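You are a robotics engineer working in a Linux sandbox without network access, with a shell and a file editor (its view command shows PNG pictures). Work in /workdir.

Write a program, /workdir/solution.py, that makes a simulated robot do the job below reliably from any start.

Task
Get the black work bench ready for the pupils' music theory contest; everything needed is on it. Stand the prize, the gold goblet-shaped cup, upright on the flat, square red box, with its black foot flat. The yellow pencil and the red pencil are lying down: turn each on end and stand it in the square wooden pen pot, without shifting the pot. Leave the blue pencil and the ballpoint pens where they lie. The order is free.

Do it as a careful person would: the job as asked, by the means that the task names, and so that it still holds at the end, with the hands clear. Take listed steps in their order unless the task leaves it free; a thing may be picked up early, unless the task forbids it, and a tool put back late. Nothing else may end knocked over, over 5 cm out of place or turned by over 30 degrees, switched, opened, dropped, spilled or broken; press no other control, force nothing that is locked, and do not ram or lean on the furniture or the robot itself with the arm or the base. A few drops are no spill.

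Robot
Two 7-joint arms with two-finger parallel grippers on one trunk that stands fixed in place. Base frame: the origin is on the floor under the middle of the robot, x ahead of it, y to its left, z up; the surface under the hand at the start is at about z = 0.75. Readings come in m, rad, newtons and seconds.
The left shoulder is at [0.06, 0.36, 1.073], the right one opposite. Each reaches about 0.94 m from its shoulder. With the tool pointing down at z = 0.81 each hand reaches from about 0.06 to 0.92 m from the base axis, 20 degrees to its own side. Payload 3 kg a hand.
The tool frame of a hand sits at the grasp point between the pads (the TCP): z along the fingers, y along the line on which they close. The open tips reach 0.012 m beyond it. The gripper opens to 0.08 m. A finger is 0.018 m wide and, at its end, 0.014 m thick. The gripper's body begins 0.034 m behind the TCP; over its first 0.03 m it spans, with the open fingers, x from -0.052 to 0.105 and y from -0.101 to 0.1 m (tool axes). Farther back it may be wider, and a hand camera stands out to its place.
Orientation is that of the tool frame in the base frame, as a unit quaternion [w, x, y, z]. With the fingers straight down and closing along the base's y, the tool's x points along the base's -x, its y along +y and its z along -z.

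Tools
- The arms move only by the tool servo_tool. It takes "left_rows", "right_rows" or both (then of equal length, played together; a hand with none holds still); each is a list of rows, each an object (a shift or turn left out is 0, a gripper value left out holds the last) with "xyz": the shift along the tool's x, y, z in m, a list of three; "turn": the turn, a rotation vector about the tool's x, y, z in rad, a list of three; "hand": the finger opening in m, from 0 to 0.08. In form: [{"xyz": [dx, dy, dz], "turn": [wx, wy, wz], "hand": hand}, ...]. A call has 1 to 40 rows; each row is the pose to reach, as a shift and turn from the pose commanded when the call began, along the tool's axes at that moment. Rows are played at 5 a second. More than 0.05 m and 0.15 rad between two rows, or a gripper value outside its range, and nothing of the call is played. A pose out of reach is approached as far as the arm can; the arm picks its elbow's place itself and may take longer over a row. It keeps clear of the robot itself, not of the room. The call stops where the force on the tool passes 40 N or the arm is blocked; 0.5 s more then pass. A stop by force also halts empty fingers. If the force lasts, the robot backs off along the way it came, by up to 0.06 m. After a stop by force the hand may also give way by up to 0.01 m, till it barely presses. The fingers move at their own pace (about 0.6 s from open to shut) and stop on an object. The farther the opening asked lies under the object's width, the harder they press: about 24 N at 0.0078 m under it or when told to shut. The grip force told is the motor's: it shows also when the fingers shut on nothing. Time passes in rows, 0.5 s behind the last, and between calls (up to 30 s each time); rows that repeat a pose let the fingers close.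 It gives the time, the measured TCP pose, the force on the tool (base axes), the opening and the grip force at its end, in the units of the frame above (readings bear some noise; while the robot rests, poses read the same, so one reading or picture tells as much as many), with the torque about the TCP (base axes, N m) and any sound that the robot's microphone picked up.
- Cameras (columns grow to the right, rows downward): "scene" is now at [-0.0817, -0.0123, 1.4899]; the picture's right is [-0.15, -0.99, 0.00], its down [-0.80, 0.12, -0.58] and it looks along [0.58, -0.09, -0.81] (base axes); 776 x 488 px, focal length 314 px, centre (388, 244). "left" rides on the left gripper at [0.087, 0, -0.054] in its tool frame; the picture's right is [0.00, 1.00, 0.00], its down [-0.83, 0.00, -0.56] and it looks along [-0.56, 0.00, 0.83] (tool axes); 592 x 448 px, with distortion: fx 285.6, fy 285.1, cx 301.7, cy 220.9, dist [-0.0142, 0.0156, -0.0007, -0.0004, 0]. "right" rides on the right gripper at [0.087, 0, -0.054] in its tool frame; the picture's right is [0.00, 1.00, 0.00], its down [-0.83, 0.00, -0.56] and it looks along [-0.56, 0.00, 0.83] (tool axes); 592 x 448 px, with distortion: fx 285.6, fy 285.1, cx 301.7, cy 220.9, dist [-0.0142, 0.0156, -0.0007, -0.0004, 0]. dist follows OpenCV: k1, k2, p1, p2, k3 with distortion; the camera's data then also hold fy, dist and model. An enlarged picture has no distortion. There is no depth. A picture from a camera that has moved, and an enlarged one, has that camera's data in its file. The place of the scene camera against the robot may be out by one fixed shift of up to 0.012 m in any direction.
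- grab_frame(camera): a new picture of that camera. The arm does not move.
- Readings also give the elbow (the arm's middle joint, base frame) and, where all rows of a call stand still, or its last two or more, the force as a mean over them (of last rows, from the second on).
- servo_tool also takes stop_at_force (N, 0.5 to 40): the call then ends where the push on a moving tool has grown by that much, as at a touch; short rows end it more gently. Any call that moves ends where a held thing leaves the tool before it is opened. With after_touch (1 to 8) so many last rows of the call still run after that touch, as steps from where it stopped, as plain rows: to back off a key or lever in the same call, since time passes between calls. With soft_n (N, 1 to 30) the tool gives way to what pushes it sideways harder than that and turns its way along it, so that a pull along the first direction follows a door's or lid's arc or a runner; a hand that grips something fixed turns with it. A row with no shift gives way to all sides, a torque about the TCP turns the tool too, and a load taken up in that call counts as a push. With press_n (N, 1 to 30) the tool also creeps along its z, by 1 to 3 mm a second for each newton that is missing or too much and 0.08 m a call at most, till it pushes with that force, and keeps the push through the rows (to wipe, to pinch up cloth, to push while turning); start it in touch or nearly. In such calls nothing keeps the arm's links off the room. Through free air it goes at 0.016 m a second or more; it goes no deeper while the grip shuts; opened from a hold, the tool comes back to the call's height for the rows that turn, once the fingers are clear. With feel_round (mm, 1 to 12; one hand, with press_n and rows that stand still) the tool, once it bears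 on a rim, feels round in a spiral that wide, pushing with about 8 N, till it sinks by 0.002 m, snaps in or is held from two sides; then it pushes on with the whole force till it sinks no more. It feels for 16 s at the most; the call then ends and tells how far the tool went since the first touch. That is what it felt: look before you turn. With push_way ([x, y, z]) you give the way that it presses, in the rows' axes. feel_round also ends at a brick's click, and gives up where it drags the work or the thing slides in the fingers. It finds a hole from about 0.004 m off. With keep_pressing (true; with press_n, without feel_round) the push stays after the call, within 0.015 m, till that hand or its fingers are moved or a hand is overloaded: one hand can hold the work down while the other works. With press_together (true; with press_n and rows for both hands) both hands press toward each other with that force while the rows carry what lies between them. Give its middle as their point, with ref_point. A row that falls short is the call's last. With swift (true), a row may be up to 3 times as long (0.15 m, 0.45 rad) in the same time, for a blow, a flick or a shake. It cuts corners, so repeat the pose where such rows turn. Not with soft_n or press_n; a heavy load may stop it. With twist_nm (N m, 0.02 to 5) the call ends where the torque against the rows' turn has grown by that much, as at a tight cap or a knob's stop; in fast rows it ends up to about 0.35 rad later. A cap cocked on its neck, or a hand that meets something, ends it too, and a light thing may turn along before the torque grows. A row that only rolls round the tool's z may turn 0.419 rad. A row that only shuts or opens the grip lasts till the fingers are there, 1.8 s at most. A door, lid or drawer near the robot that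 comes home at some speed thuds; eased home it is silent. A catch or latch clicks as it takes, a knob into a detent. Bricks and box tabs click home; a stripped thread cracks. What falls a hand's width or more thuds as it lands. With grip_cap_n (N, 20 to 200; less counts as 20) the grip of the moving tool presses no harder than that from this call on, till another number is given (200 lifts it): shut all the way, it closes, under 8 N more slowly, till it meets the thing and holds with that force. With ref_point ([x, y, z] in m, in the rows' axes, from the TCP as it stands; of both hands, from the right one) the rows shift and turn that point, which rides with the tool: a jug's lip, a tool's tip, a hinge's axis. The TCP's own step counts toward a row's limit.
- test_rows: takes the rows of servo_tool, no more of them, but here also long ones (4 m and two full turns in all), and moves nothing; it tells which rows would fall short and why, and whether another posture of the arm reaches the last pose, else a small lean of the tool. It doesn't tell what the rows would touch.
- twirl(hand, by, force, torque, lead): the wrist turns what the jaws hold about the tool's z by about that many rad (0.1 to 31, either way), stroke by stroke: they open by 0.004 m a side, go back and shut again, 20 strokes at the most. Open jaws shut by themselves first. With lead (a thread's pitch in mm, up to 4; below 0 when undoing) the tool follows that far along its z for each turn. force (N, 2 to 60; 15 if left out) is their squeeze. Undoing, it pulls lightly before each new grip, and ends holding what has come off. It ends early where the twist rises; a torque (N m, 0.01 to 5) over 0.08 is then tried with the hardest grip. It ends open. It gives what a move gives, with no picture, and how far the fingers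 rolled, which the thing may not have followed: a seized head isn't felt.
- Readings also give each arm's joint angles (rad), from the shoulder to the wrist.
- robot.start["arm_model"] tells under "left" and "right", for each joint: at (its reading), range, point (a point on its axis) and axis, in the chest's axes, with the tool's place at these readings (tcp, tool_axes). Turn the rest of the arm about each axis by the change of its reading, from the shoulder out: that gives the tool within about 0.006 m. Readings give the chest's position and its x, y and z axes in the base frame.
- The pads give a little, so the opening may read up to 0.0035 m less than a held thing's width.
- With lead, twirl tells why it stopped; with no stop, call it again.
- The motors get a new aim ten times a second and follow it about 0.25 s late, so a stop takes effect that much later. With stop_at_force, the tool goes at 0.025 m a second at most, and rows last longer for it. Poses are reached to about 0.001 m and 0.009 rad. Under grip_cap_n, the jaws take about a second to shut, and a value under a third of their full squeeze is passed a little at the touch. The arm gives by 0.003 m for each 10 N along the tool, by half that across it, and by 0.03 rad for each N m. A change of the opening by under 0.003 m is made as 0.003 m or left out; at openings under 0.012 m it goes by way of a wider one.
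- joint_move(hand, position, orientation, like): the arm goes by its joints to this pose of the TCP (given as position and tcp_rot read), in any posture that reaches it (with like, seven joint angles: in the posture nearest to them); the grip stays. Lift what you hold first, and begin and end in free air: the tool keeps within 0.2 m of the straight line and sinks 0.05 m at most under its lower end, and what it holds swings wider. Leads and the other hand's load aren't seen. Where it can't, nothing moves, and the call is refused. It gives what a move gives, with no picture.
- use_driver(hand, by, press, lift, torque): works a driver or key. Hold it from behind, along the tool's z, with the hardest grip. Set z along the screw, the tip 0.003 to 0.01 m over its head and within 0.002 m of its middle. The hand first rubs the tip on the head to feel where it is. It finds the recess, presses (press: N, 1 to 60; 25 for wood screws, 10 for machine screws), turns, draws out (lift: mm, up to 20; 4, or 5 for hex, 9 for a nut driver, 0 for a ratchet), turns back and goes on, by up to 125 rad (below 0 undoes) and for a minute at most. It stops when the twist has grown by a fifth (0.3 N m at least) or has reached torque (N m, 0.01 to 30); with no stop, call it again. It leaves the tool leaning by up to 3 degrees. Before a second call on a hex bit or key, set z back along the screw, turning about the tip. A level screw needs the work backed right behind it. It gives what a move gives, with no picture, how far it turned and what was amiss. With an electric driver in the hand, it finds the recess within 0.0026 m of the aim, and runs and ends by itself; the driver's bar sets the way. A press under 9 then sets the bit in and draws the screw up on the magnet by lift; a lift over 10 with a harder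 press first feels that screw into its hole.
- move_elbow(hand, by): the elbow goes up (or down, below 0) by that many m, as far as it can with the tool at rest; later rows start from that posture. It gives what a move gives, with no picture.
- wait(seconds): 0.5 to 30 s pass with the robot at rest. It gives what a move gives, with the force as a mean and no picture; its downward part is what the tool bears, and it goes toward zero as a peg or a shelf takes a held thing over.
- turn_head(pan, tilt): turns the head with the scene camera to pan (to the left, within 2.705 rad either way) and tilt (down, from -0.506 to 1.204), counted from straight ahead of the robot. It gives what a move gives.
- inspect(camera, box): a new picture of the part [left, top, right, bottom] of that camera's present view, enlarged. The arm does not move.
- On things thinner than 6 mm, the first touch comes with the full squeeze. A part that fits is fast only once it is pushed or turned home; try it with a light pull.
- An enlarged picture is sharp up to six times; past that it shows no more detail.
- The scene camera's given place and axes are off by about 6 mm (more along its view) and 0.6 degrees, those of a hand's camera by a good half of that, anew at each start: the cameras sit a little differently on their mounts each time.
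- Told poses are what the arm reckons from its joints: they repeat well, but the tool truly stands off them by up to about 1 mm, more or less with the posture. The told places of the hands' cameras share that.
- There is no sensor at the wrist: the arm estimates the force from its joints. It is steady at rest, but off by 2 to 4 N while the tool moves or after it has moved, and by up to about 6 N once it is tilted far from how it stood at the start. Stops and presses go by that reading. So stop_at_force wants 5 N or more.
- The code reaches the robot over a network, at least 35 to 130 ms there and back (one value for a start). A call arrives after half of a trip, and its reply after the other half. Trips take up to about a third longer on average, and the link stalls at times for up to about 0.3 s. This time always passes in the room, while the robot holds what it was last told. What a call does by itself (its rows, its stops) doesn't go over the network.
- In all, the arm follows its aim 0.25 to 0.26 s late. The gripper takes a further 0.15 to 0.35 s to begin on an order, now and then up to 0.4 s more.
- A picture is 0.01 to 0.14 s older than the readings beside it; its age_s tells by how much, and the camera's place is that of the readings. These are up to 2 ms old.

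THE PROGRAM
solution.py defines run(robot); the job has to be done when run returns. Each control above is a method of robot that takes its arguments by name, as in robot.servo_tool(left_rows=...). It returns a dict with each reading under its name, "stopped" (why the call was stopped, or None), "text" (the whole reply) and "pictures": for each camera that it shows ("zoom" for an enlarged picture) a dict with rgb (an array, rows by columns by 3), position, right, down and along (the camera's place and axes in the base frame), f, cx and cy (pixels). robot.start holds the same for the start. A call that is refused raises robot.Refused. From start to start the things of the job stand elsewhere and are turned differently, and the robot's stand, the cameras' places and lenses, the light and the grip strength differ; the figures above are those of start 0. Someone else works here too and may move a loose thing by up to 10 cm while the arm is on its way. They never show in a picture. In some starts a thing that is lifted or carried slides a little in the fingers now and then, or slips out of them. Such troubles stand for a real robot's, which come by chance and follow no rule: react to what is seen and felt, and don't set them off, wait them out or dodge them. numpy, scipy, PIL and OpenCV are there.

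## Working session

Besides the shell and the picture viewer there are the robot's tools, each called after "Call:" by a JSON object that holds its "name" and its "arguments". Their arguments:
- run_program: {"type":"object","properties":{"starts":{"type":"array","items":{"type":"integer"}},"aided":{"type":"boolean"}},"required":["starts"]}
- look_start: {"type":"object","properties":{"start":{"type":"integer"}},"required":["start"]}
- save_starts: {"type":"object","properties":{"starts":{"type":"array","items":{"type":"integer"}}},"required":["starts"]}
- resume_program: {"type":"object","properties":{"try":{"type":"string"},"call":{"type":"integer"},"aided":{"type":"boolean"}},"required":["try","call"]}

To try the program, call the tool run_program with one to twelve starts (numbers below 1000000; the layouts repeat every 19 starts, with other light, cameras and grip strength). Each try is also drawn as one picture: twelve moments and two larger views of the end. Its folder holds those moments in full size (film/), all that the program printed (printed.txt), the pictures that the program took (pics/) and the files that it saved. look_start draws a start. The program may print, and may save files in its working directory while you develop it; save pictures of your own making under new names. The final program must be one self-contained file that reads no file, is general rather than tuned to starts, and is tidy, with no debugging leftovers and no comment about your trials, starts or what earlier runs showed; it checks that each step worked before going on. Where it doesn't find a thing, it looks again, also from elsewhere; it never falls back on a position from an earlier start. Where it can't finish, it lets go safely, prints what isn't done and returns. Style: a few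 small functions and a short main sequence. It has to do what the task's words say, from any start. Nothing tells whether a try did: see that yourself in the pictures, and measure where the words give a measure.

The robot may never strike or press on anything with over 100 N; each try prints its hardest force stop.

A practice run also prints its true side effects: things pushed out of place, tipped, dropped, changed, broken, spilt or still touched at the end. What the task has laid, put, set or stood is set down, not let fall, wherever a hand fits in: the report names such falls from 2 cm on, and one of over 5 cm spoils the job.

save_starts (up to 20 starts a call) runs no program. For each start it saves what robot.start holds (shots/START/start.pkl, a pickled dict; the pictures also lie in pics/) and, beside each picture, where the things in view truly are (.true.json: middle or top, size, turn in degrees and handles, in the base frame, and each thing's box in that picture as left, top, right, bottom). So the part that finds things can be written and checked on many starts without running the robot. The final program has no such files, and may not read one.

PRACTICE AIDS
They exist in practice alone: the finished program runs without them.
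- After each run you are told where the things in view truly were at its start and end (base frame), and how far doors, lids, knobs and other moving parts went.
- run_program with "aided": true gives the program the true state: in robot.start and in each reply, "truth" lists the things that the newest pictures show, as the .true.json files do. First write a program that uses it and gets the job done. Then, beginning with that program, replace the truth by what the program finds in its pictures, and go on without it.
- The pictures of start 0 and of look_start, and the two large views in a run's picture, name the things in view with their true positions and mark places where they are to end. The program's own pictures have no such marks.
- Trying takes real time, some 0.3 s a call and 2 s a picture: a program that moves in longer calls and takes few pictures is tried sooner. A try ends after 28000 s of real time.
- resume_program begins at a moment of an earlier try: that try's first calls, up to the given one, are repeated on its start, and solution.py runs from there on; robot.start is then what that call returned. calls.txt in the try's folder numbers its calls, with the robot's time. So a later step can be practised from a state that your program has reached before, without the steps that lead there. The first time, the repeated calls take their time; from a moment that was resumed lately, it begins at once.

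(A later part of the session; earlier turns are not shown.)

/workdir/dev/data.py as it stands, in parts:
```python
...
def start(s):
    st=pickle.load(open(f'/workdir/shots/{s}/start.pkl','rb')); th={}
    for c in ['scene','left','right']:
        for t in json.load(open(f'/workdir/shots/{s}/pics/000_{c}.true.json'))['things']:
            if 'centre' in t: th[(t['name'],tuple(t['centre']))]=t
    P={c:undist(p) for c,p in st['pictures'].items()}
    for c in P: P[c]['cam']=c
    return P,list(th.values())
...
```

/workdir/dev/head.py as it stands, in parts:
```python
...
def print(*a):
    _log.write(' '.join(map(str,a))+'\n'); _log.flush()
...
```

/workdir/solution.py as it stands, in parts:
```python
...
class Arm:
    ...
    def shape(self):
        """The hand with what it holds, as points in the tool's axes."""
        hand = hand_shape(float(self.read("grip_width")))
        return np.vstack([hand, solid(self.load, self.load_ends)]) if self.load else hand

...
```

```bash
cd /workdir && cat dev/p2_pictures.py dev/p3_find.py; cat dev/wrap.py dev/show.sh dev/drop.py; ls runs | tail -30
```

```text
# ---------------------------------------------------------------- pictures and their calibration

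def band(x, low, high, soft):
    return np.clip(np.minimum(x - low, high - x) / soft + 0.5, 0, 1)


def colour_maps(picture):
    """How much each pixel of the white-balanced picture looks like each thing."""
    rgb = cv2.GaussianBlur(picture.astype(np.float32) / 255, (0, 0), 0.7)
    greys = rgb[(rgb.max(2) > 0.08) & (rgb.max(2) < 0.5) & (rgb.min(2) > 0.65 * rgb.max(2))]
    if len(greys) > 500:
        rgb /= np.median(greys / greys.mean(1, keepdims=True), 0)
    hue, sat, val = cv2.split(cv2.cvtColor(rgb, cv2.COLOR_RGB2HSV))
    maps = {name: band((hue + 180) % 360 - 180, *hues, 5) * band(sat, *sats, 0.12) * np.minimum(sat * val / chroma, 1)
            for name, (hues, sats, chroma) in COLOURS.items()}
    return dict(maps, grey=rgb.mean(2), warm=(rgb[..., 0] - rgb[..., 2]) / (rgb[..., 0] + rgb[..., 2] + 0.15),
                clutter=np.maximum(sat * val / 0.15, (val - np.median(val)) / 0.35))


class View:
    """An undistorted picture with its camera's pose."""

    def __init__(self, camera, picture, error):
        self.camera, self.maps = camera, colour_maps(picture["rgb"])
        self.f, self.centre = picture["f"], np.array([picture["cx"], picture["cy"]]) - 0.5
        self.told = np.array(picture["position"]), np.array([picture[k] for k in ("right", "down", "along")])
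        self.correct(error)

    def correct(self, error):
        """Allow for a mounting error: a shift and a turn in the camera's own axes."""
        self.origin = self.told[0] + error[:3] @ self.told[1]
        self.axes = Rot.from_rotvec(error[3:]).as_matrix() @ self.told[1]

    def project(self, points):
        local = (points - self.origin) @ self.axes.T
        return local[..., :2] / np.maximum(local[..., 2:], 1e-3) * self.f + self.centre

    def rays(self, pixels):
        return unit((pixels - self.centre) / self.f @ self.axes[:2] + self.axes[2])

    def at_height(self, pixels, z):
        rays = self.rays(pixels)
        return self.origin + rays * ((z - self.origin[2]) / rays[:, 2])[..., None]

    def read(self, name, pixels):
        """Values of a map at pixels; NaN outside the picture."""
        rows = pixels.astype(np.float32).reshape(-1, pixels.shape[-2], 2)
        return cv2.remap(self.maps[name], rows, None, cv2.INTER_LINEAR, borderValue=np.nan).reshape(pixels.shape[:-1])

    def sample(self, name, points):
        return self.read(name, self.project(points))


def bench_grid(step, height):
    x, y = np.meshgrid(np.arange(0.25, 1.05, step), np.arange(-0.62, 0.5, step))
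    return np.dstack([x, y, np.full_like(x, BENCH + height)])


def cluttered(views, plane):
    """Where most views show something else than bare bench."""
    votes = np.array([view.sample("clutter", plane) for view in views])
    return (votes > 0.5).sum(0) > 0.68 * np.isfinite(votes).sum(0)


def from_above(view, plane):
    """The fine detail of a picture laid on a plane, and where the picture covers the plane."""
    top = view.sample("grey", plane)
    covered, top = np.uint8(np.isfinite(top)), cv2.GaussianBlur(np.nan_to_num(top), (0, 0), 1.0)
    detail = top - cv2.GaussianBlur(top, (0, 0), 8)
    detail /= np.sqrt(cv2.GaussianBlur(detail ** 2, (0, 0), 12)) + 0.02
    return np.uint8(np.clip(128 + 50 * detail, 0, 255)), cv2.erode(covered, np.ones((21, 21)))


def matches(views):
    """For each pair of views, the pixels that show the same details, and which of them are bare bench."""
    plane = bench_grid(0.001, 0.008)
    bare = cv2.dilate(np.uint8(cluttered(views, plane)), np.ones((41, 41))) == 0
    for (a, top_a, cover_a), (b, top_b, cover_b) in combinations([(v, *from_above(v, plane)) for v in views], 2):
        here = cv2.goodFeaturesToTrack(top_a, 300, 0.03, 8, mask=cover_a & cover_b, blockSize=7)
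        if here is None:
            continue
        there, _, error = cv2.calcOpticalFlowPyrLK(top_a, top_b, here, None, winSize=(17, 17), maxLevel=2)
        back = cv2.calcOpticalFlowPyrLK(top_b, top_a, there, None, winSize=(17, 17), maxLevel=2)[0]
        good = (distance(back, here)[:, 0] < 0.3) & (error[:, 0] < 16)
        points = [plane[0, 0] + 0.001 * cells[good, 0] @ np.eye(2, 3) for cells in (here, there)]
        yield a, a.project(points[0]), b, b.project(points[1]), bare.T[tuple(here[good, 0].astype(int).T)]


def match_errors(a, pixels_a, b, pixels_b, bare):
    """How far the rays of matched pixels miss each other; for bare bench also on the bench's plane."""
    gaps = unit(np.cross(a.rays(pixels_a), b.rays(pixels_b))) @ (b.origin - a.origin)
    return np.r_[gaps, (a.at_height(pixels_a, BENCH) - b.at_height(pixels_b, BENCH))[bare, :2].ravel()]


def calibrate(views):
    """The mounting error of each camera: the one that makes the rays of matched details meet."""
    pairs, cameras = list(matches(views)), sorted({view.camera for view in views})
    usual = np.array([0.004, 0.004, 0.008, 0.008, 0.008, 0.008])

    def misfit(x, scale):
        for view in views:
            view.correct(x.reshape(-1, 6)[cameras.index(view.camera)] * usual)
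        errors = np.concatenate([match_errors(*pair) for pair in pairs]) / scale
        return np.r_[np.sign(errors) * np.sqrt(np.log1p(errors ** 2)), x]

    x = np.zeros(6 * len(cameras))
    for scale in (0.003, 0.0006):
        x = least_squares(misfit, x, args=[scale], ftol=1e-5).x
    return dict(zip(cameras, x.reshape(-1, 6) * usual))


# ---------------------------------------------------------------- finding things

# a body's colour and its convex parts, each with the weight of its outline
LOOKS = {"pot": ("wood", [(block(POT_HALF, 0, POT_H, 0.07), 1)]),
         "box": ("red", [(block(BOX_HALF, 0, BOX_H, 0.07), 1)]),
         "cup": ("gold", [(rings((CUP_R, 0), (0.0305, -0.078), (0.006, -0.1)), 0.7),
                          (rings((0.0055, -0.1), (0.0055, -0.155)), 0.15),
                          (rings((0.0055, -0.155), (0.02, -0.165)), 0.15)])}
# which of a body's six numbers a fit may change, and how readily
SLIDING, TURNING, FREE = np.array([[1, 1, 0, 0, 0, 0], [1, 1, 0, 0, 0, 20], [1, 1, 1, 15, 15, 0]])


def climb(score, x, steps):
    """The parameters near x with the best score; those whose step is 0 stay as they are."""
    moves = np.diag(steps)[np.nonzero(steps)]
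    options = {"initial_simplex": np.eye(len(moves) + 1, len(moves), -1), "xatol": 0.05, "fatol": 2e-3}
    best = minimize(lambda k: -score(x + k @ moves), np.zeros(len(moves)), method="Nelder-Mead", options=options)
    return x + best.x @ moves


def contrast(corners, view, colour, reach):
    """How much more of a colour lies within reach inside a convex outline than outside it."""
    hull = cv2.convexHull(view.project(corners).astype(np.float32))[:, 0].astype(float)
    hull = np.vstack([hull, hull[:1]])
    length = np.r_[0, np.cumsum(distance(hull[1:], hull[:-1]))]
    edge = np.column_stack([np.interp(np.linspace(0, length[-1], 121), length, hull[:, k]) for k in (0, 1)])
    along = np.diff(edge, axis=0)
    out = unit(along[:, ::-1] * [1, -1]) * max(1.5, reach * view.f / distance(corners[0], view.origin))
    values = view.read(colour, edge[:-1] + along / 2 + np.linspace(-1, 1, 6)[:, None, None] * out)
    return np.nansum(values[:3].mean(0) - values[3:].mean(0)) / 120


def outline_fits(parts, body, views, colour, reach):
    parts = [(placed(corners, body), weight) for corners, weight in parts]
    return np.array([sum(weight * contrast(part, view, colour, reach) for part, weight in parts) for view in views])


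def refine(parts, body, freedom, views, colour, reach):
    """Fit a body's outline to the views, the near ones above all."""
    weights = np.array([0.4 / distance(view.origin, body[:3]) for view in views])
    return climb(lambda b: weights @ outline_fits(parts, b, views, colour, reach), body, freedom * reach)


def polish(name, body, freedom, views):
    """The exact pose of a body that is roughly known, and how well each view shows it."""
    colour, parts = LOOKS[name]
    for channel, reach in ((colour, 0.008), ("warm", 0.004), ("warm", 0.002)):
        body = refine(parts, body, freedom, views, channel, reach)
    return body, outline_fits(parts, body, views, colour, 0.008)


def search(name, views, postures, freedom, near=None):
    """Like polish, from a search in each (height, rotation) over the whole bench or near a place."""
    colour, (main, *_), guesses = *LOOKS[name], []
    inside = np.random.default_rng(0).dirichlet(np.full(len(main[0]), 2 / len(main[0])), 30) @ main[0]
    for height, rotation in postures:
        spots = bench_grid(0.012, height).reshape(-1, 3)
        spots = spots if near is None else spots[distance(spots[:, :2], near[:2]) < 0.13]
        points = spots[:, None] + Rot.from_rotvec(rotation).apply(inside)
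        cover = np.nansum([view.sample(colour, points) for view in views], (0, 2))
        for _ in range(3):
            spot = spots[cover.argmax()]
            cover[distance(spots, spot) < 0.06] = -1
            guesses.append(np.r_[spot, rotation])
        guesses += [] if near is None else [np.r_[near[:2], spot[2], rotation]]

    def fit(body):
        return outline_fits([main], body, views, colour, 0.02).sum()

    guesses = sorted(guesses, key=fit)[-5 if near is None else -2:]
    best = max((refine([main], body, freedom, views, colour, 0.015) for body in guesses), key=fit)
    return polish(name, best, freedom, views)


def shown(fits, views=2):
    """Whether one view shows a thing clearly, and so many at least in part."""
    return max(fits) > 0.35 and sorted(fits)[-views] > 0.15


def find_square(name, views, last):
    """The pot or the box, near where it was last seen or else anywhere.

    A slight change of place counts by half, and not at all where a single view shows it."""
    if last is not None:
        body, fits = search(name, views, [(0, last[3:]), (0, last[3:] + 0.8 * UP)], TURNING, near=last)
        body[5] -= np.pi / 2 * round((body[5] - last[5]) / (np.pi / 2))
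        if shown(fits, views=1):
            steadied = (body + last) / 2 if shown(fits) else last
            return steadied if alike(body, last, 0.008, 0.2) else body
    body, fits = search(name, views, [(0, 0 * UP), (0, 0.8 * UP)], TURNING)
    return body if shown(fits) else None


def find_cup(views, last, held):
    """The middles of the cup's rim and of its sole, whether it stands, lies or is held."""
    def ends(body):
        return placed(np.outer([0, -CUP_H], UP), body)

    if held:
        body, fits = polish("cup", body_along(last), FREE, views)
        return ends(body) if shown(1.5 * fits) else None
    upright = [(CUP_H + level, 0 * UP) for level in (0, BOX_H)]
    if last is not None:
        body, fits = search("cup", views, upright, SLIDING, near=last[0])
        if fits.mean() > 0.24:
            return ends(body)
    fallen = [(height, angle * np.array([np.cos(way), np.sin(way), 0]))
              for height, angle in ((0.036, 1.55), (0.15, 0.85)) for way in np.arange(8) * np.pi / 4]
    body, fits = search("cup", views, upright, SLIDING)
    other, other_fits = search("cup", views, fallen + upright, FREE)
    if fits.sum() < 0.8 * other_fits.sum():
        body, fits = other, other_fits
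    return ends(body) if shown(1.2 * fits) else None


def stripe(ends, view, colour, held):
    """How much of each segment (..., 2, 3) is a stripe of a colour, with a bonus where that ends with it.

    The end that may be hidden counts less: the upper one in a hand, the lower one in the pot."""
    axis, ticks = np.diff(ends, axis=-2), np.r_[-0.04, -0.02, -0.007, 0.007, 0.02, 0.04]
    points = ends[..., :1, :] + np.r_[np.linspace(0.02, 0.98, 30), ticks, 1 - ticks][:, None] * axis
    side = unit(np.cross(axis, points - view.origin))
    left, *on, right = (view.sample(colour, points + d * side) for d in (-0.008, -0.003, 0, 0.003, 0.008))
    values = np.mean(on, 0) - np.maximum(left, right)
    steps = values[..., 30:].reshape(*values.shape[:-1], 2, 6) @ np.sign(ticks) / 3
    weights = 0.12 + 0.08 * unit(axis)[..., 2] * ([1, -1] if held else [-1, 1])
    return np.nansum(values[..., :30], -1) / 30 + np.nansum(weights * steps, -1)


def slender_patches(view, colour):
    """The pixels at both ends of the longest slender patches of a colour."""
    patches = []
    for outline in cv2.findContours(np.uint8(view.maps[colour] > 0.4), cv2.RETR_EXTERNAL, cv2.CHAIN_APPROX_NONE)[0]:
        middle = outline[:, 0].mean(0)
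        axes = np.linalg.svd(outline[:, 0] - middle, full_matrices=False)[2]
        spread = (outline[:, 0] - middle) @ axes.T
        if np.ptp(spread[:, 0]) > max(12, 2.5 * np.ptp(spread[:, -1])):
            patches.append(middle + np.outer([spread[:, 0].min(), spread[:, 0].max()], axes[0]))
    return sorted(patches, key=lambda ends: -distance(*ends))[:5]


def find_pencil(colour, views, last, held):
    """Both ends of a pencil's paint, whether it lies, stands or is held."""
    def fit(ends):
        low = ends[..., 2].min(-1) - BENCH
        sunk, afloat = np.maximum(0, -low), 0 if held else np.clip(low - 0.03, 0, 0.06)
        return sum(stripe(ends, view, colour, held) for view in views) - 50 * sunk - 2 * len(views) * afloat

    def whole(ends):
        return ends.mean(0) + np.outer([-PAINT / 2, PAINT / 2], unit(ends[1] - ends[0]))

    def slid(ends):
        options = ends + np.linspace(-0.6, 0.6, 57)[:, None, None] * (ends[1] - ends[0])
        return options[fit(options).argmax()]

    def settled(ends):
        return whole(climb(lambda x: fit(whole(x.reshape(2, 3))), ends.ravel(), [0.003] * 6).reshape(2, 3))

    heights, guesses = lattice([BENCH] * 2, [ABOVE_ALL] * 2, 0.006), [] if last is None else [slid(settled(last))]
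    for view, patch in ((view, patch) for view in views for patch in slender_patches(view, colour)):
        pieces = view.at_height(patch, heights)
        pieces = pieces[distance(pieces[:, 0], pieces[:, 1]) < PAINT + CONE]
        guesses += [slid(whole(pieces[fit(pieces).argmax()]))] if len(pieces) else []
    if guesses:
        ends = settled(slid(settled(max(guesses, key=fit))))
        if shown([1.5 * stripe(ends, view, colour, held) for view in views]):
            return np.maximum(ends[np.argsort(-ends[:, 2])], [-np.inf, -np.inf, BENCH + 0.0035])
    return None


def find(name, views, last=None, held=False):
    """A thing's place in these views, or None."""
    if name == "cup":
        return find_cup(views, last, held)
    return find_square(name, views, last) if name in LOOKS else find_pencil(name, views, last, held)




# ======================= development wrapper =======================
import pickle as _pk, time as _time, traceback as _tb
_log = open('log.txt', 'w')
_pics = []; _now = [0.0]
np.set_printoptions(precision=4, suppress=True, linewidth=220)
def _L(*a):
    _log.write(' '.join(map(str, a)) + '\n'); _log.flush()
_print = print
def print(*a):
    _print('%.0fs' % _now[0], *[str(x)[:110] for x in a]); _L('PRINT', *a)
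class _Proxy:
    def __init__(s, robot): s._r = robot; s.start = robot.start; s.Refused = robot.Refused; s.n = 0
    def __getattr__(s, name):
        def call(**kw):
            try: r = getattr(s._r, name)(**kw)
            except s.Refused as e:
                _L('REFUSED', name, str(e)[:200]); raise
            s.n += 1; _now[0] = r.get('t', _now[0])
            th = r.get('truth') or []
            th = [t for t in th if 'centre' in t and t['name'] in ('pencil', 'cup trophy', 'medal box', 'pen pot')]
            if name == 'inspect':
                p = dict(r['pictures']['zoom']); p.update(cam=kw['camera'], truth=th, n=s.n)
                p['png'] = cv2.imencode('.png', p.pop('rgb'))[1]; _pics.append(p)
            elif name == 'test_rows':
                _L(s.n, 'test', len(kw.get('left_rows', [])), r['text'][:170].replace('\n', ' ') if 'fall short' in r['text'] else 'ok')
            else:
                for side in ('left', 'right'):
                    if side + '_rows' in kw or kw.get('hand') == side:
                        a = Arm(s, side); a.reading = r; p = a.pose
                        _L(s.n, '%.1f' % r['t'], side[0], len(kw.get(side + '_rows', [])), p[:3], np.round(p[3:], 1), 'F', r[side + '_force'], 'w', r[side + '_grip_width'],
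                           r[side + '_finger_force'], 'q', np.round(r[side + '_joint angles'], 1), kw.get('stop_at_force', ''), (r['stopped'] or '')[:110],
                           [l for l in r['text'].split('\n') if 'heard' in l or 'short' in l] or '')
            return r
        return call
_View0 = View.__init__
def _vinit(s, camera, picture, error):
    _View0(s, camera, picture, error); s.idx = len(_pics) - 1
View.__init__ = _vinit
_shown = shown; _fits = []
def shown(fits, views=2):
    _fits.append(fits); return _shown(fits, views)
_find = find
def find(name, views, last=None, held=False):
    _fits.clear(); t0 = _time.process_time(); thing = _find(name, views, last, held); dt = _time.process_time() - t0
    f = '/'.join('%d' % (100 * f) for f in _fits[-1]) if _fits else ''
    if thing is None:
        _L('     see', views[-1].idx, name, 'NONE', f); return None
    key = {'pot': 'pen pot', 'box': 'medal box', 'cup': 'cup trophy'}.get(name, 'pencil')
    th = [t for v in views[-3:] for t in _pics[v.idx]['truth'] if t['name'] == key]
    if thing.ndim == 2: c = thing.mean(0); ex = 'lean %.0f hd %.0f' % (lean(thing), np.degrees(np.arctan2(*(thing[0] - thing[1])[1::-1])))
    else: c = thing[:3] + [0, 0, 0.045 if key == 'pen pot' else 0.017]; ex = 'yaw %.1f' % np.degrees(thing[5])
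    e = ''
    if th:
        t = min(th, key=lambda t: np.linalg.norm(c - t['centre']))
        e = 'ERR %s %d/%d' % (np.round((c - t['centre']) * 1000), t['yaw'], t['tilt'])
    _L('     see', views[-1].idx, name, c, ex, f, e, '%.1fs' % dt)
    return thing
_cal = calibrate; _errs = []
def calibrate(views):
    e = _cal(views); _errs.append((len(_pics), e)); _L('CAL', {c: np.round(x * 1000).astype(int).tolist() for c, x in e.items()}); return e
_run = run
def run(robot):
    t0 = _time.process_time(); px = _Proxy(robot)
    try:
        _run(px)
    except Exception:
        _L(_tb.format_exc()); raise
    finally:
        _pk.dump((_pics, _errs), open('p.pkl', 'wb')); _L('cpu', _time.process_time() - t0, 'calls', px.n, 'pics', len(_pics))
#!/bin/bash
# show.sh RUN FROM TO : condensed log
sed -n "$2,$3p" /workdir/runs/$1/log.txt | sed -E 's/ q \[[^]]*\]//; s/ +/ /g; s/\[ /[/g; s/ \]/]/g; s/stopped in row/row/; s/the force on the tool changed.*/TOUCH/; s/; the commanded pose.*//; s/0\.([0-9]{3})[0-9]/.\1/g' | cut -c1-170

# ---- stress test: let pencils go on purpose, to exercise the recovery
import random as _random
_drops = {'yellow': 3, 'red': 3}; _rng = _random.Random()
_carry = Arm.carry
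def _dcarry(self, goal, relief, margin=0.012):
    if self.load in _drops and _drops[self.load] and margin == 0.012:
        _drops[self.load] -= 1
        path = self.route(goal, lambda points: np.maximum(relief.under(points, margin), BENCH + margin))
        f = min(1.0, _rng.uniform(0.2, 1.2))
        self.move(*path[:max(2, int(f * len(path)))])
        _L('DROP', self.load, '%.2f' % f); self.fingers(0.02)
        raise Retry('dropped %.2f' % f)
    _carry(self, goal, relief, margin)
Arm.carry = _dcarry
_stock = Rig.take_stock
def _dstock(self, views):
    _stock(self, views)
    th = {}
    for v in views:
        for t in _pics[v.idx]['truth']:
            if t['name'] in ('pencil', 'pen pot'): th[tuple(t['centre'])] = t
    _L('TRUTH', ' '.join('%s(%.3f %.3f %.3f %d)' % (t['name'][-1], *t['centre'], t['yaw']) for t in th.values()))
Rig.take_stock = _dstock
_print = lambda *a: None
040_start80016
040_start80017
040_start80018
040_start80019
040_start80020
041_start80014
041_start80017
042_start80017
043_start90001
043_start90002
043_start90003
043_start90004
043_start90005
043_start90006
043_start90007
043_start90008
043_start90009
043_start90010
044_start90001
044_start90007
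045_start90011
045_start90012
045_start90013
045_start90014
045_start90015
045_start90016
045_start90017
045_start90018
045_start90019
045_start90020
```

```bash
cd /workdir && ls runs/045_start90011 runs/045_start90011/* | head -80; head -60 runs/045_start90011/calls.txt | cut -c1-220; cat runs/045_start90011/printed.txt | head; cat shots/0/pics/*scene*.true.json 2>/dev/null | head -120; ls shots shots/0
```

```text
runs/045_start90011/calls.txt
runs/045_start90011/film.png
runs/045_start90011/printed.txt
runs/045_start90011/solution.py

runs/045_start90011:
calls.txt
film.png
printed.txt
solution.py
1 1.2 s turn_head
2 2.6 s servo_tool
3 5.7 s joint_move
4 6.8 s servo_tool
5 8.4 s servo_tool
6 11.5 s joint_move
7 12.6 s servo_tool
8 16.2 s servo_tool
9 16.3 s inspect
10 20.0 s servo_tool
11 20.1 s inspect
12 23.9 s servo_tool
13 23.9 s inspect
14 27.4 s servo_tool
15 27.4 s inspect
16 31.1 s servo_tool
17 31.2 s inspect
18 34.9 s servo_tool
19 34.9 s inspect
20 38.6 s servo_tool
21 38.6 s inspect
22 42.1 s servo_tool
23 42.2 s inspect
24 42.4 s inspect
25 56.1 s servo_tool
26 59.9 s servo_tool
27 60.0 s inspect
28 60.1 s inspect
29 60.3 s inspect
30 61.9 s servo_tool
31 64.8 s servo_tool
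32 64.8 s inspect
33 65.0 s inspect
34 65.2 s inspect
35 67.0 s servo_tool
36 68.2 s servo_tool
37 70.2 s servo_tool
38 71.9 s servo_tool
39 73.3 s servo_tool
40 75.8 s joint_move
41 77.8 s servo_tool
42 81.1 s joint_move
43 82.3 s servo_tool
44 85.9 s servo_tool
45 86.0 s inspect
46 89.6 s servo_tool
47 89.7 s inspect
48 93.3 s servo_tool
49 93.4 s inspect
50 96.9 s servo_tool
51 97.0 s inspect
52 100.7 s servo_tool
53 100.8 s inspect
54 104.5 s servo_tool
55 104.6 s inspect
56 108.3 s servo_tool
57 108.4 s inspect
58 111.8 s servo_tool
59 111.9 s inspect
60 112.1 s inspect
While placing the cup: stopped in row 5 (right hand): the held thing left the tool; the commanded pose is now the measured one
While placing the cup: the cup is not upright
While placing the cup: the cup is not upright
While placing the cup: the cup is not upright
While placing the cup: the cup is not upright
While placing the cup: the cup is not upright
While placing the cup: the cup is not upright
While placing the cup: the cup is not upright
While placing the cup: the cup is not upright
While placing the cup: the cup is not upright
{"time_s": 0.0, "things": [{"name": "cup trophy", "centre": [0.576, -0.12, 0.85], "size": [0.072, 0.072, 0.2], "yaw": 92.0, "tilt": 0, "foot_top_z": [0.75, 0.95], "box": [379, 154, 406, 222]}, {"name": "medal box", "centre": [0.609, -0.304, 0.767], "size": [0.09, 0.09, 0.035], "yaw": -135.0, "tilt": 0, "foot_top_z": [0.75, 0.785], "box": [427, 178, 466, 213]}, {"name": "pencil", "centre": [0.76, 0.202, 0.754], "size": [0.16, 0.007, 0.008], "yaw": -6.0, "tilt": 30, "foot_top_z": [0.748, 0.759], "box": [286, 165, 294, 199]}, {"name": "pencil", "centre": [0.76, 0.167, 0.754], "size": [0.16, 0.007, 0.008], "yaw": -2.0, "tilt": 30, "foot_top_z": [0.748, 0.759], "box": [298,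 164, 302, 198]}, {"name": "pen pot", "centre": [0.59, 0.08, 0.795], "size": [0.085, 0.085, 0.09], "yaw": 0.0, "tilt": 0, "foot_top_z": [0.75, 0.84], "box": [308, 184, 342, 228]}, {"name": "pencil", "centre": [0.76, 0.132, 0.754], "size": [0.16, 0.007, 0.008], "yaw": 2.0, "tilt": 30, "foot_top_z": [0.748, 0.759], "box": [309, 164, 312, 187]}, {"name": "battery tester test key", "centre": [0.713, -0.17, 0.774], "handles": [[0.713, -0.17, 0.776]], "moves": "slides", "axis": [0.0, 0.0, -1.0], "now": -0.0, "shut_open": [0.0, 0.003]}, {"name": "mobile phone home key", "centre": [0.716, -0.307, 0.759], "handles": [[0.716, -0.307, 0.761]], "moves": "slides", "axis": [0.0, 0.0, -1.0], "now": -0.0, "shut_open": [0.0, 0.001]}, {"name": "air conditioner remote battery cover", "centre": [0.704, -0.01, 0.78], "handles": [[0.683, -0.01, 0.781]], "moves": "turns", "axis": [0.0, 1.0, 0.0], "pivot": [0.726, -0.01, 0.782], "now": 0.0, "shut_open": [0.0, 115.0], "box": [342, 175, 363, 187]}, {"name": "battery tester", "centre": [0.748, -0.17, 0.761], "size": [0.075, 0.105, 0.022], "yaw": -90.0, "tilt": 0, "foot_top_z": [0.75, 0.772], "box": [403, 159, 412, 184]}, {"name": "air conditioner remote cooler key", "centre": [0.752, 0.006, 0.774], "handles": [[0.752, 0.006, 0.776]], "moves": "slides", "axis": [0.0, 0.0, -1.0], "now": -0.0, "shut_open": [0.0, 0.003]}, {"name": "air conditioner remote warmer key", "centre": [0.776, 0.006, 0.774], "handles": [[0.776, 0.006, 0.776]], "moves": "slides", "axis": [0.0, 0.0, -1.0], "now": -0.0, "shut_open": [0.0, 0.003]}, {"name": "label printer power key", "centre": [0.724, -0.444, 0.776], "handles": [[0.724, -0.444, 0.778]], "moves": "slides", "axis": [0.0, 0.0, -1.0], "now": -0.0, "shut_open": [0.0, 0.003], "box": [473, 164, 483, 168]}, {"name": "air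 conditioner remote power key", "centre": [0.8, 0.006, 0.774], "handles": [[0.8, 0.006, 0.776]], "moves": "slides", "axis": [0.0, 0.0, -1.0], "now": -0.0, "shut_open": [0.0, 0.003]}, {"name": "air conditioner remote timer key", "centre": [0.752, -0.026, 0.774], "handles": [[0.752, -0.026, 0.776]], "moves": "slides", "axis": [0.0, 0.0, -1.0], "now": -0.0, "shut_open": [0.0, 0.003]}, {"name": "mobile phone", "centre": [0.78, -0.3, 0.754], "size": [0.071, 0.148, 0.008], "yaw": -84.0, "tilt": 0, "foot_top_z": [0.75, 0.758], "box": [417, 150, 449, 180]}]}shots:
0
1
10
11
12
13
14
15
16
17
18
2
3
4
5
6
7
8
9

shots/0:
pics
start.pkl
```

View /workdir/runs/045_start90011/film.png

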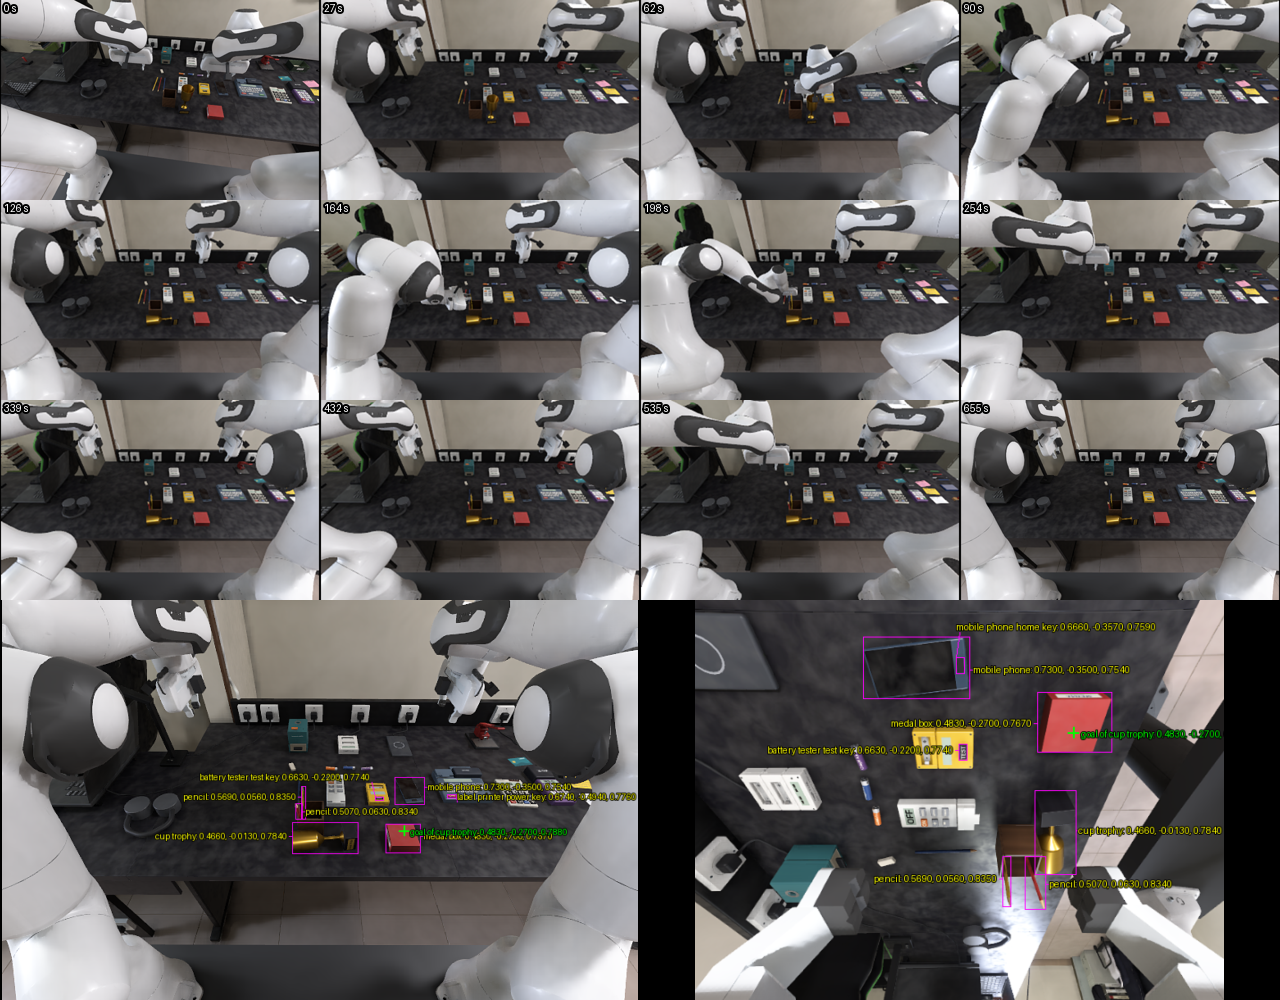

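View /workdir/runs/045_start90018/film.png

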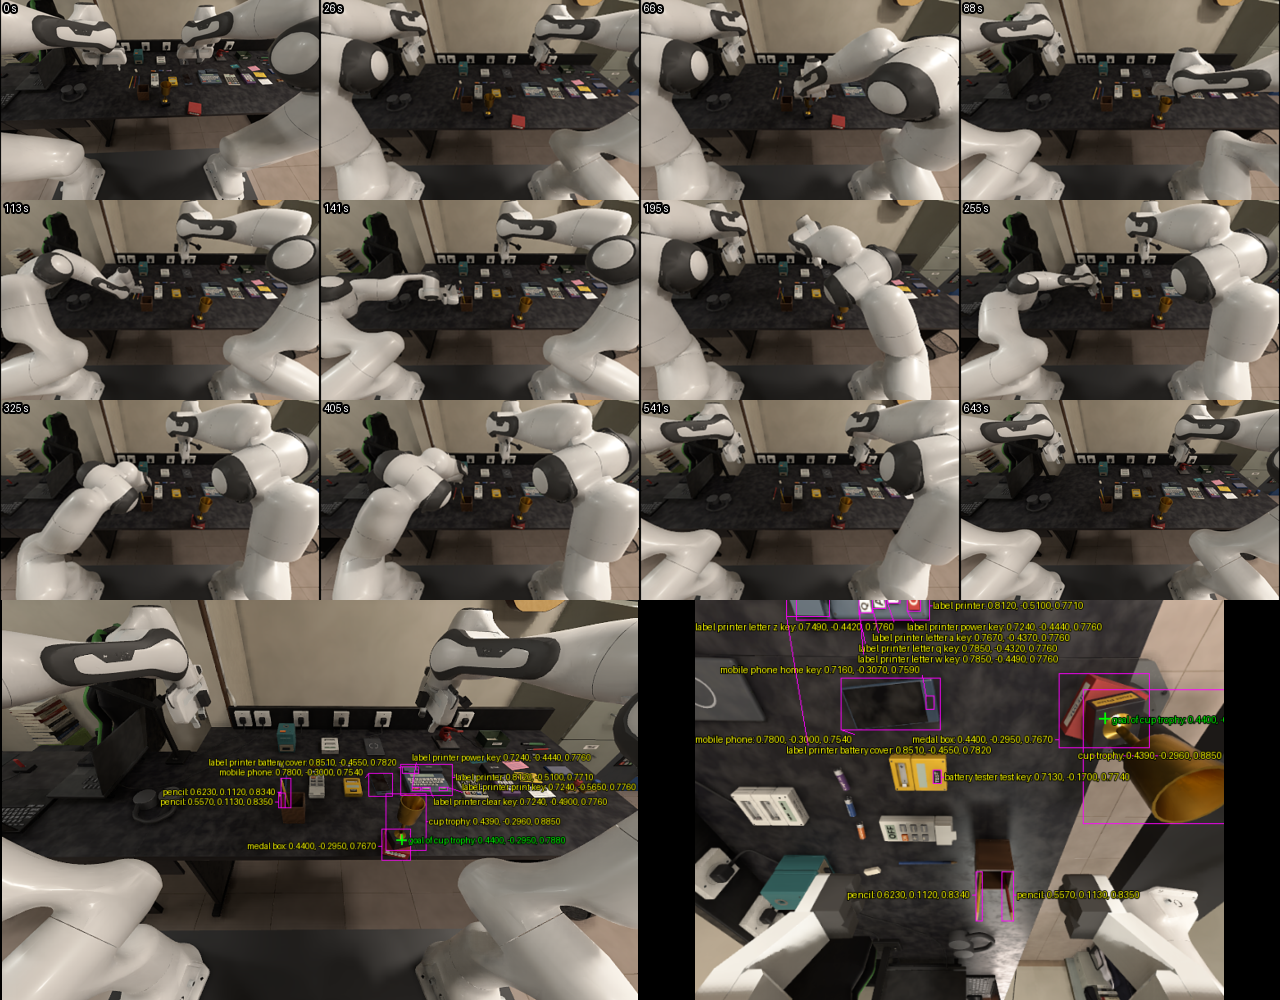

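```bash
cd /workdir && cp solution.py /tmp/solution_final_d.py && cp solution.py dev/final_d.py && cat > dev/exp8.py <<'E'
import numpy as np, cv2
def run(robot):
    def tell(r, tag):
        print(tag, r.get('t'), r.get('right_position'), r.get('right_grip_width'), r.get('right_finger_force'), r.get('right_force'), r.get('stopped'))
        for t in r.get('truth') or []:
            if t['name'] == 'cup trophy': print('   ', t)
    print(robot.start.get('text', '')[:600])
    tell(robot.start, 'start')
    for k in range(3):
        r = robot.inspect(camera='scene', box=[300, 170, 500, 330]); tell(r, 'scene')
        cv2.imwrite('s%d.png' % k, r['pictures']['zoom']['rgb'][..., ::-1])
        tell(robot.wait(seconds=0.5), 'wait')
E
cp dev/exp8.py solution.py; grep -l "held thing left" runs/*/printed.txt | wc -l; grep "cup.*held thing left\|cup.*not in the hand" runs/*/printed.txt | cut -c1-150
```

```text
31
runs/013_start12/printed.txt:67s While placing the cup: stopped in row 6 (right hand): the held thing left the tool; the commanded pose is now 
runs/013_start7/printed.txt:66s While placing the cup: stopped in row 6 (right hand): the held thing left the tool; the commanded pose is now 
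runs/013_start7/printed.txt:251s While placing the cup: stopped in row 8 (right hand): the held thing left the tool; the commanded pose is now 
runs/013_start7/printed.txt:365s While placing the cup: stopped in row 6 (right hand): the held thing left the tool; the commanded pose is now 
runs/028_start127/printed.txt:67s While placing the cup: stopped in row 7 (right hand): the held thing left the tool; the commanded pose is now 
runs/040_start80015/printed.txt:While placing the cup: stopped in row 5 (right hand): the held thing left the tool; the commanded pose is now the meas
runs/045_start90011/printed.txt:While placing the cup: stopped in row 5 (right hand): the held thing left the tool; the commanded pose is now the meas
```

Call:
{"name": "resume_program", "arguments": {"try": "045_start90011", "call": 38, "aided": true}}

```text
start 90011: the program ran to its end; ended at 75 s after 6 calls; force stops 0; side effects: trophy tipped; picture: runs/046_start90011/film.png
truly, at the start (base frame, m): cup trophy middle [0.487, -0.071, 0.85], turned -84.0 degrees; medal box middle [0.483, -0.27, 0.767], turned 0.0 degrees; pencil middle [0.71, 0.152, 0.754], turned -6.0 degrees; pencil middle [0.71, 0.117, 0.754], turned -2.0 degrees; battery tester test key middle [0.663, -0.22, 0.774], slid to -0.0 (shut 0.0, open 0.003); pen pot middle [0.54, 0.03, 0.795], turned 0.0 degrees; air conditioner remote battery cover middle [0.654, -0.06, 0.78], turned to 0.0 degrees (shut 0.0, open 115.0); battery tester middle [0.698, -0.22, 0.761], turned -90.0 degrees; mobile phone home key middle [0.666, -0.357, 0.759], slid to -0.0 (shut 0.0, open 0.001); air conditioner remote timer key middle [0.702, -0.076, 0.774], slid to -0.0 (shut 0.0, open 0.003); air conditioner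 remote cooler key middle [0.702, -0.044, 0.774], slid to -0.0 (shut 0.0, open 0.003); air conditioner remote swing key middle [0.726, -0.076, 0.774], slid to -0.0 (shut 0.0, open 0.003); air conditioner remote warmer key middle [0.726, -0.044, 0.774], slid to -0.0 (shut 0.0, open 0.003); air conditioner remote middle [0.72, -0.06, 0.761], turned -90.0 degrees; air conditioner remote mode key middle [0.75, -0.076, 0.774], slid to -0.0 (shut 0.0, open 0.003); mobile phone middle [0.73, -0.35, 0.754], turned -84.0 degrees
truly, at the end (base frame, m): cup trophy middle [0.466, -0.013, 0.784], turned -82.0 degrees; medal box middle [0.483, -0.27, 0.767], turned 0.0 degrees; pencil middle [0.71, 0.152, 0.754], turned -6.0 degrees; pencil middle [0.71, 0.117, 0.754], turned -2.0 degrees; pen pot middle [0.54, 0.03, 0.795], turned 0.0 degrees; air conditioner remote battery cover middle [0.654, -0.06, 0.78], turned to 0.0 degrees (shut 0.0, open 115.0); battery tester test key middle [0.663, -0.22, 0.774], slid to -0.0 (shut 0.0, open 0.003); air conditioner remote timer key middle [0.702, -0.076, 0.774], slid to -0.0 (shut 0.0, open 0.003); battery tester middle [0.698, -0.22, 0.761], turned -90.0 degrees; air conditioner remote cooler key middle [0.702, -0.044, 0.774], slid to -0.0 (shut 0.0, open 0.003); air conditioner remote swing key middle [0.726, -0.076, 0.774], slid to -0.0 (shut 0.0, open 0.003); battery tester bay spring middle [0.73, -0.195, 0.768], slid to -0.0 (shut 0.0, open 0.003); air conditioner remote warmer key middle [0.726, -0.044, 0.774], slid to -0.0 (shut 0.0, open 0.003); air conditioner remote middle [0.72, -0.06, 0.761], turned -90.0 degrees; air conditioner remote mode key middle [0.75, -0.076, 0.774], slid to -0.0 (shut 0.0, open 0.003); air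 conditioner remote power key middle [0.75, -0.044, 0.774], slid to -0.0 (shut 0.0, open 0.003)
truly, parts that move: battery tester test key slides from 0 (shut) to 3 (open) mm: -0 at the start, -0 to -0 on the way, -0 at the end; air conditioner remote battery cover turns from 0 (shut) to 115 (open) degrees: 0 at the start, 0 to 0 on the way, 0 at the end; mobile phone home key slides from 0 (shut) to 1 (open) mm: -0 at the start, -0 to -0 on the way, -0 at the end; air conditioner remote timer key slides from 0 (shut) to 3 (open) mm: -0 at the start, -0 to -0 on the way, -0 at the end; air conditioner remote cooler key slides from 0 (shut) to 3 (open) mm: -0 at the start, -0 to -0 on the way, -0 at the end; air conditioner remote swing key slides from 0 (shut) to 3 (open) mm: -0 at the start, -0 to -0 on the way, -0 at the end; air conditioner remote warmer key slides from 0 (shut) to 3 (open) mm: -0 at the start, -0 to -0 on the way, -0 at the end; air conditioner remote mode key slides from 0 (shut) to 3 (open) mm: -0 at the start, -0 to -0 on the way, -0 at the end
t: 71.9
left_position: [0.6605, 0.3592, 1.1296]
left_tcp_rot: [0.029, 0.705, 0.708, -0.031]
left_force: [0.4, 0.5, 0.6]
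left_wrist_torque: [0.03, 0.07, 0.01]
left_grip_width: 0.0799
left_finger_force: 0.1
left_joint angles: [-2.285, -0.215, 2.178, 1.747, 0.272, 1.292, -1.742]
left_elbow: [0.1859, 0.3191, 1.372]
right_position: [0.484, -0.1451, 0.9781]
right_tcp_rot: [0.001, -0.001, 1.0, 0.002]
right_force: [1.9, 0.0, 0.6]
right_wrist_torque: [0.07, 0.1, -0.09]
right_grip_width: 0.0616
right_finger_force: 0.1
right_joint angles: [-1.824, 0.129, 2.293, 2.431, -0.133, 0.798, 0.564]
right_elbow: [
start 71.9 [0.484, -0.1451, 0.9781] 0.0616 0.1 [1.9, 0.0, 0.6] stopped in row 5 (right hand): the held thing left the tool; the commanded pose is now the measured one
    {'name': 'cup trophy', 'centre': [0.466, -0.012, 0.785], 'size': [0.072, 0.072, 0.2], 'yaw': -82.0, 'tilt': 89, 'foot_top_z': [0.747, 0.823]}
scene None None None None None None
    {'name': 'cup trophy', 'centre': [0.466, -0.013, 0.785], 'size': [0.072, 0.072, 0.2], 'yaw': -82.0, 'tilt': 89, 'foot_top_z': [0.747, 0.823]}
wait 73.0 [0.4839, -0.1451, 0.9781] 0.0616 0.1 [1.9, 0.9, 0.3] None
    {'name': 'cup trophy', 'centre': [0.466, -0.013, 0.784], 'size': [0.072, 0.072, 0.2], 'yaw': -82.0, 'tilt': 89, 'foot_top_z': [0.747, 0.822]}
scene None None None None None None
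    {'name': 'cup trophy', 'centre': [0.466, -0.013, 0.784], 'size': [0.072, 0.072, 0.2], 'yaw': -82.0, 'tilt': 89, 'foot_top_z': [0.747, 0.822]}
wait 74.2 [0.484, -0.1451, 0.9781] 0.0616 0.0 [1.9, 0.8, 0.3] None
    {'name': 'cup trophy', 'centre': [0.466, -0.013, 0.784], 'size': [0.072, 0.072, 0.2], 'yaw': -82.0, 'tilt': 89, 'foot_top_z': [0.747, 0.822]}
scene None None None None None None
    {'name': 'cup trophy', 'centre': [0.466, -0.013, 0.784], 'size': [0.072, 0.072, 0.2], 'yaw': -82.0, 'tilt': 89, 'foot_top_z': [0.747, 0.822]}
wait 75.4 [0.484, -0.1451, 0.9781] 0.0616 0.1 [1.9, 0.9, 0.3] None
    {'name': 'cup trophy', 'centre': [0.466, -0.013, 0.784], 'size': [0.072, 0.072, 0.2], 'yaw': -82.0, 'tilt': 89, 'foot_top_z': [0.747, 0.822]}
```

```bash
cd /workdir && cat > dev/exp8.py <<'E'
import numpy as np, cv2
def run(robot):
    r = robot.start
    for k in ('t', 'left_position', 'left_tcp_rot', 'left_force', 'left_wrist_torque', 'left_joint angles', 'left_elbow', 'stopped'): print(k, r.get(k))
    a = robot.inspect(camera='scene', box=[0, 60, 500, 375])['pictures']['zoom']['rgb']
    b = robot.inspect(camera='right', box=[0, 0, 592, 448])['pictures']['zoom']['rgb']
    c = robot.inspect(camera='left', box=[0, 0, 592, 448])['pictures']['zoom']['rgb']
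    im = np.hstack([cv2.resize(x, (int(x.shape[1] * 440 / x.shape[0]), 440), interpolation=cv2.INTER_AREA) for x in (a, b, c)])
    cv2.imwrite('s.png', im[..., ::-1])
E
cp dev/exp8.py solution.py; cat runs/045_start90018/printed.txt; sed -n '128,142p;180,190p;228,237p;262,273p' runs/045_start90018/calls.txt | tr '\n' ';'
```

```text
While placing the red pencil: the planned grasp no longer fits the red pencil
While placing the red pencil: something is in the way of the left hand
While placing the red pencil: something is in the way of the left hand
While placing the red pencil: the left hand fell short
While placing the red pencil: stopped in row 11 (left hand): the arm was blocked (forearm on something outside); the commanded pose is now the measured one
While placing the cup: the cup is not upright
All in place.
128 221.4 s servo_tool;129 221.6 s inspect;130 221.8 s inspect;131 222.0 s inspect;132 223.8 s servo_tool;133 229.4 s servo_tool;134 229.5 s inspect;135 229.7 s inspect;136 229.9 s inspect;137 231.6 s servo_tool;138 234.4 s servo_tool;139 235.4 s servo_tool;140 238.9 s servo_tool;141 241.7 s joint_move;142 241.8 s inspect;180 315.0 s inspect;181 316.8 s servo_tool;182 322.3 s servo_tool;183 322.6 s inspect;184 322.8 s inspect;185 323.0 s inspect;186 324.7 s servo_tool;187 327.5 s servo_tool;188 328.6 s servo_tool;189 331.9 s servo_tool;190 334.5 s joint_move;228 405.3 s inspect;229 407.0 s servo_tool;230 412.6 s servo_tool;231 412.7 s inspect;232 412.9 s inspect;233 413.1 s inspect;234 414.9 s servo_tool;235 417.7 s servo_tool;236 421.1 s servo_tool;237 423.8 s joint_move;262 477.0 s servo_tool;263 477.1 s inspect;264 477.4 s inspect;265 477.5 s inspect;266 483.6 s servo_tool;267 483.6 s inspect;268 483.8 s inspect;269 484.0 s inspect;270 485.8 s servo_tool;271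 488.4 s servo_tool;272 491.9 s servo_tool;273 494.5 s joint_move;
```

Call:
{"name": "resume_program", "arguments": {"try": "045_start90018", "call": 139}}

```text
start 90018: the program ran to its end; ended at 236 s after 3 calls; force stops 0; side effects: pencil yellow is still touched; picture: runs/047_start90018/film.png
truly, at the start (base frame, m): cup trophy middle [0.509, -0.083, 0.85], turned 14.0 degrees; medal box middle [0.44, -0.295, 0.767], turned 75.0 degrees; pencil middle [0.76, 0.202, 0.754], turned -6.0 degrees; pencil middle [0.76, 0.167, 0.754], turned -2.0 degrees; battery tester test key middle [0.713, -0.17, 0.774], slid to -0.0 (shut 0.0, open 0.003); mobile phone home key middle [0.716, -0.307, 0.759], slid to -0.0 (shut 0.0, open 0.001); pen pot middle [0.59, 0.08, 0.795], turned 0.0 degrees; battery tester middle [0.748, -0.17, 0.761], turned -90.0 degrees; battery tester bay spring middle [0.78, -0.145, 0.768], slid to -0.0 (shut 0.0, open 0.003); mobile phone middle [0.78, -0.3, 0.754], turned -84.0 degrees; label printer power key middle [0.724, -0.444, 0.776], slid to -0.0 (shut 0.0, open 0.003); label printer letter z key middle [0.749, -0.442, 0.776], slid to -0.0 (shut 0.0, open 0.003); air conditioner remote battery cover middle [0.704, -0.01, 0.78], turned to 0.0 degrees (shut 0.0, open 115.0); label printer letter a key middle [0.767, -0.437, 0.776], slid to -0.0 (shut 0.0, open 0.003); label printer letter x key middle [0.749, -0.459, 0.776], slid to -0.0 (shut 0.0, open 0.003); label printer letter q key middle [0.785, -0.432, 0.776], slid to -0.0 (shut 0.0, open 0.003)
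truly, at the end (base frame, m): cup trophy middle [0.439, -0.296, 0.885], turned 13.0 degrees; medal box middle [0.44, -0.295, 0.767], turned 75.0 degrees; pencil middle [0.623, 0.113, 0.835], turned -120.0 degrees; pencil middle [0.76, 0.167, 0.754], turned -2.0 degrees; pencil middle [0.76, 0.132, 0.754], turned 2.0 degrees; air conditioner remote cooler key middle [0.752, 0.006, 0.774], slid to -0.0 (shut 0.0, open 0.003); pen pot middle [0.59, 0.08, 0.795], turned 0.0 degrees; air conditioner remote warmer key middle [0.776, 0.006, 0.774], slid to -0.0 (shut 0.0, open 0.003); air conditioner remote power key middle [0.8, 0.006, 0.774], slid to -0.0 (shut 0.0, open 0.003); air conditioner remote battery cover middle [0.704, -0.01, 0.78], turned to 0.0 degrees (shut 0.0, open 115.0); air conditioner remote middle [0.77, -0.01, 0.761], turned -90.0 degrees; pencil eraser middle [0.92, 0.17, 0.756], turned 20.0 degrees; air conditioner remote timer key middle [0.752, -0.026, 0.774], slid to -0.0 (shut 0.0, open 0.003); air conditioner remote swing key middle [0.776, -0.026, 0.774], slid to -0.0 (shut 0.0, open 0.003); air conditioner remote mode key middle [0.8, -0.026, 0.774], slid to -0.0 (shut 0.0, open 0.003); rechargeable battery middle [0.908, 0.0, 0.757], turned -96.0 degrees
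truly, parts that move: battery tester test key slides from 0 (shut) to 3 (open) mm: -0 at the start, -0 to -0 on the way, -0 at the end; mobile phone home key slides from 0 (shut) to 1 (open) mm: -0 at the start, -0 to -0 on the way, -0 at the end; battery tester bay spring slides from 0 (shut) to 3 (open) mm: -0 at the start, -0 to -0 on the way, -0 at the end; label printer power key slides from 0 (shut) to 3 (open) mm: -0 at the start, -0 to -0 on the way, -0 at the end; label printer letter z key slides from 0 (shut) to 3 (open) mm: -0 at the start, -0 to -0 on the way, -0 at the end; air conditioner remote battery cover turns from 0 (shut) to 115 (open) degrees: 0 at the start, 0 to 0 on the way, 0 at the end; label printer letter a key slides from 0 (shut) to 3 (open) mm: -0 at the start, -0 to -0 on the way, -0 at the end; label printer letter x key slides from 0 (shut) to 3 (open) mm: -0 at the start, -0 to -0 on the way, -0 at the end
t 235.4
left_position [0.7271, 0.1678, 0.767]
left_tcp_rot [0.072, 0.027, 0.997, -0.006]
left_force [-0.4, -1.1, 0.4]
left_wrist_torque [-0.16, 0.0, -0.18]
left_joint angles [-2.251, -1.019, 2.454, 1.632, 0.904, 0.672, -0.274]
left_elbow [0.291, 0.1581, 1.1839]
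stopped None
```

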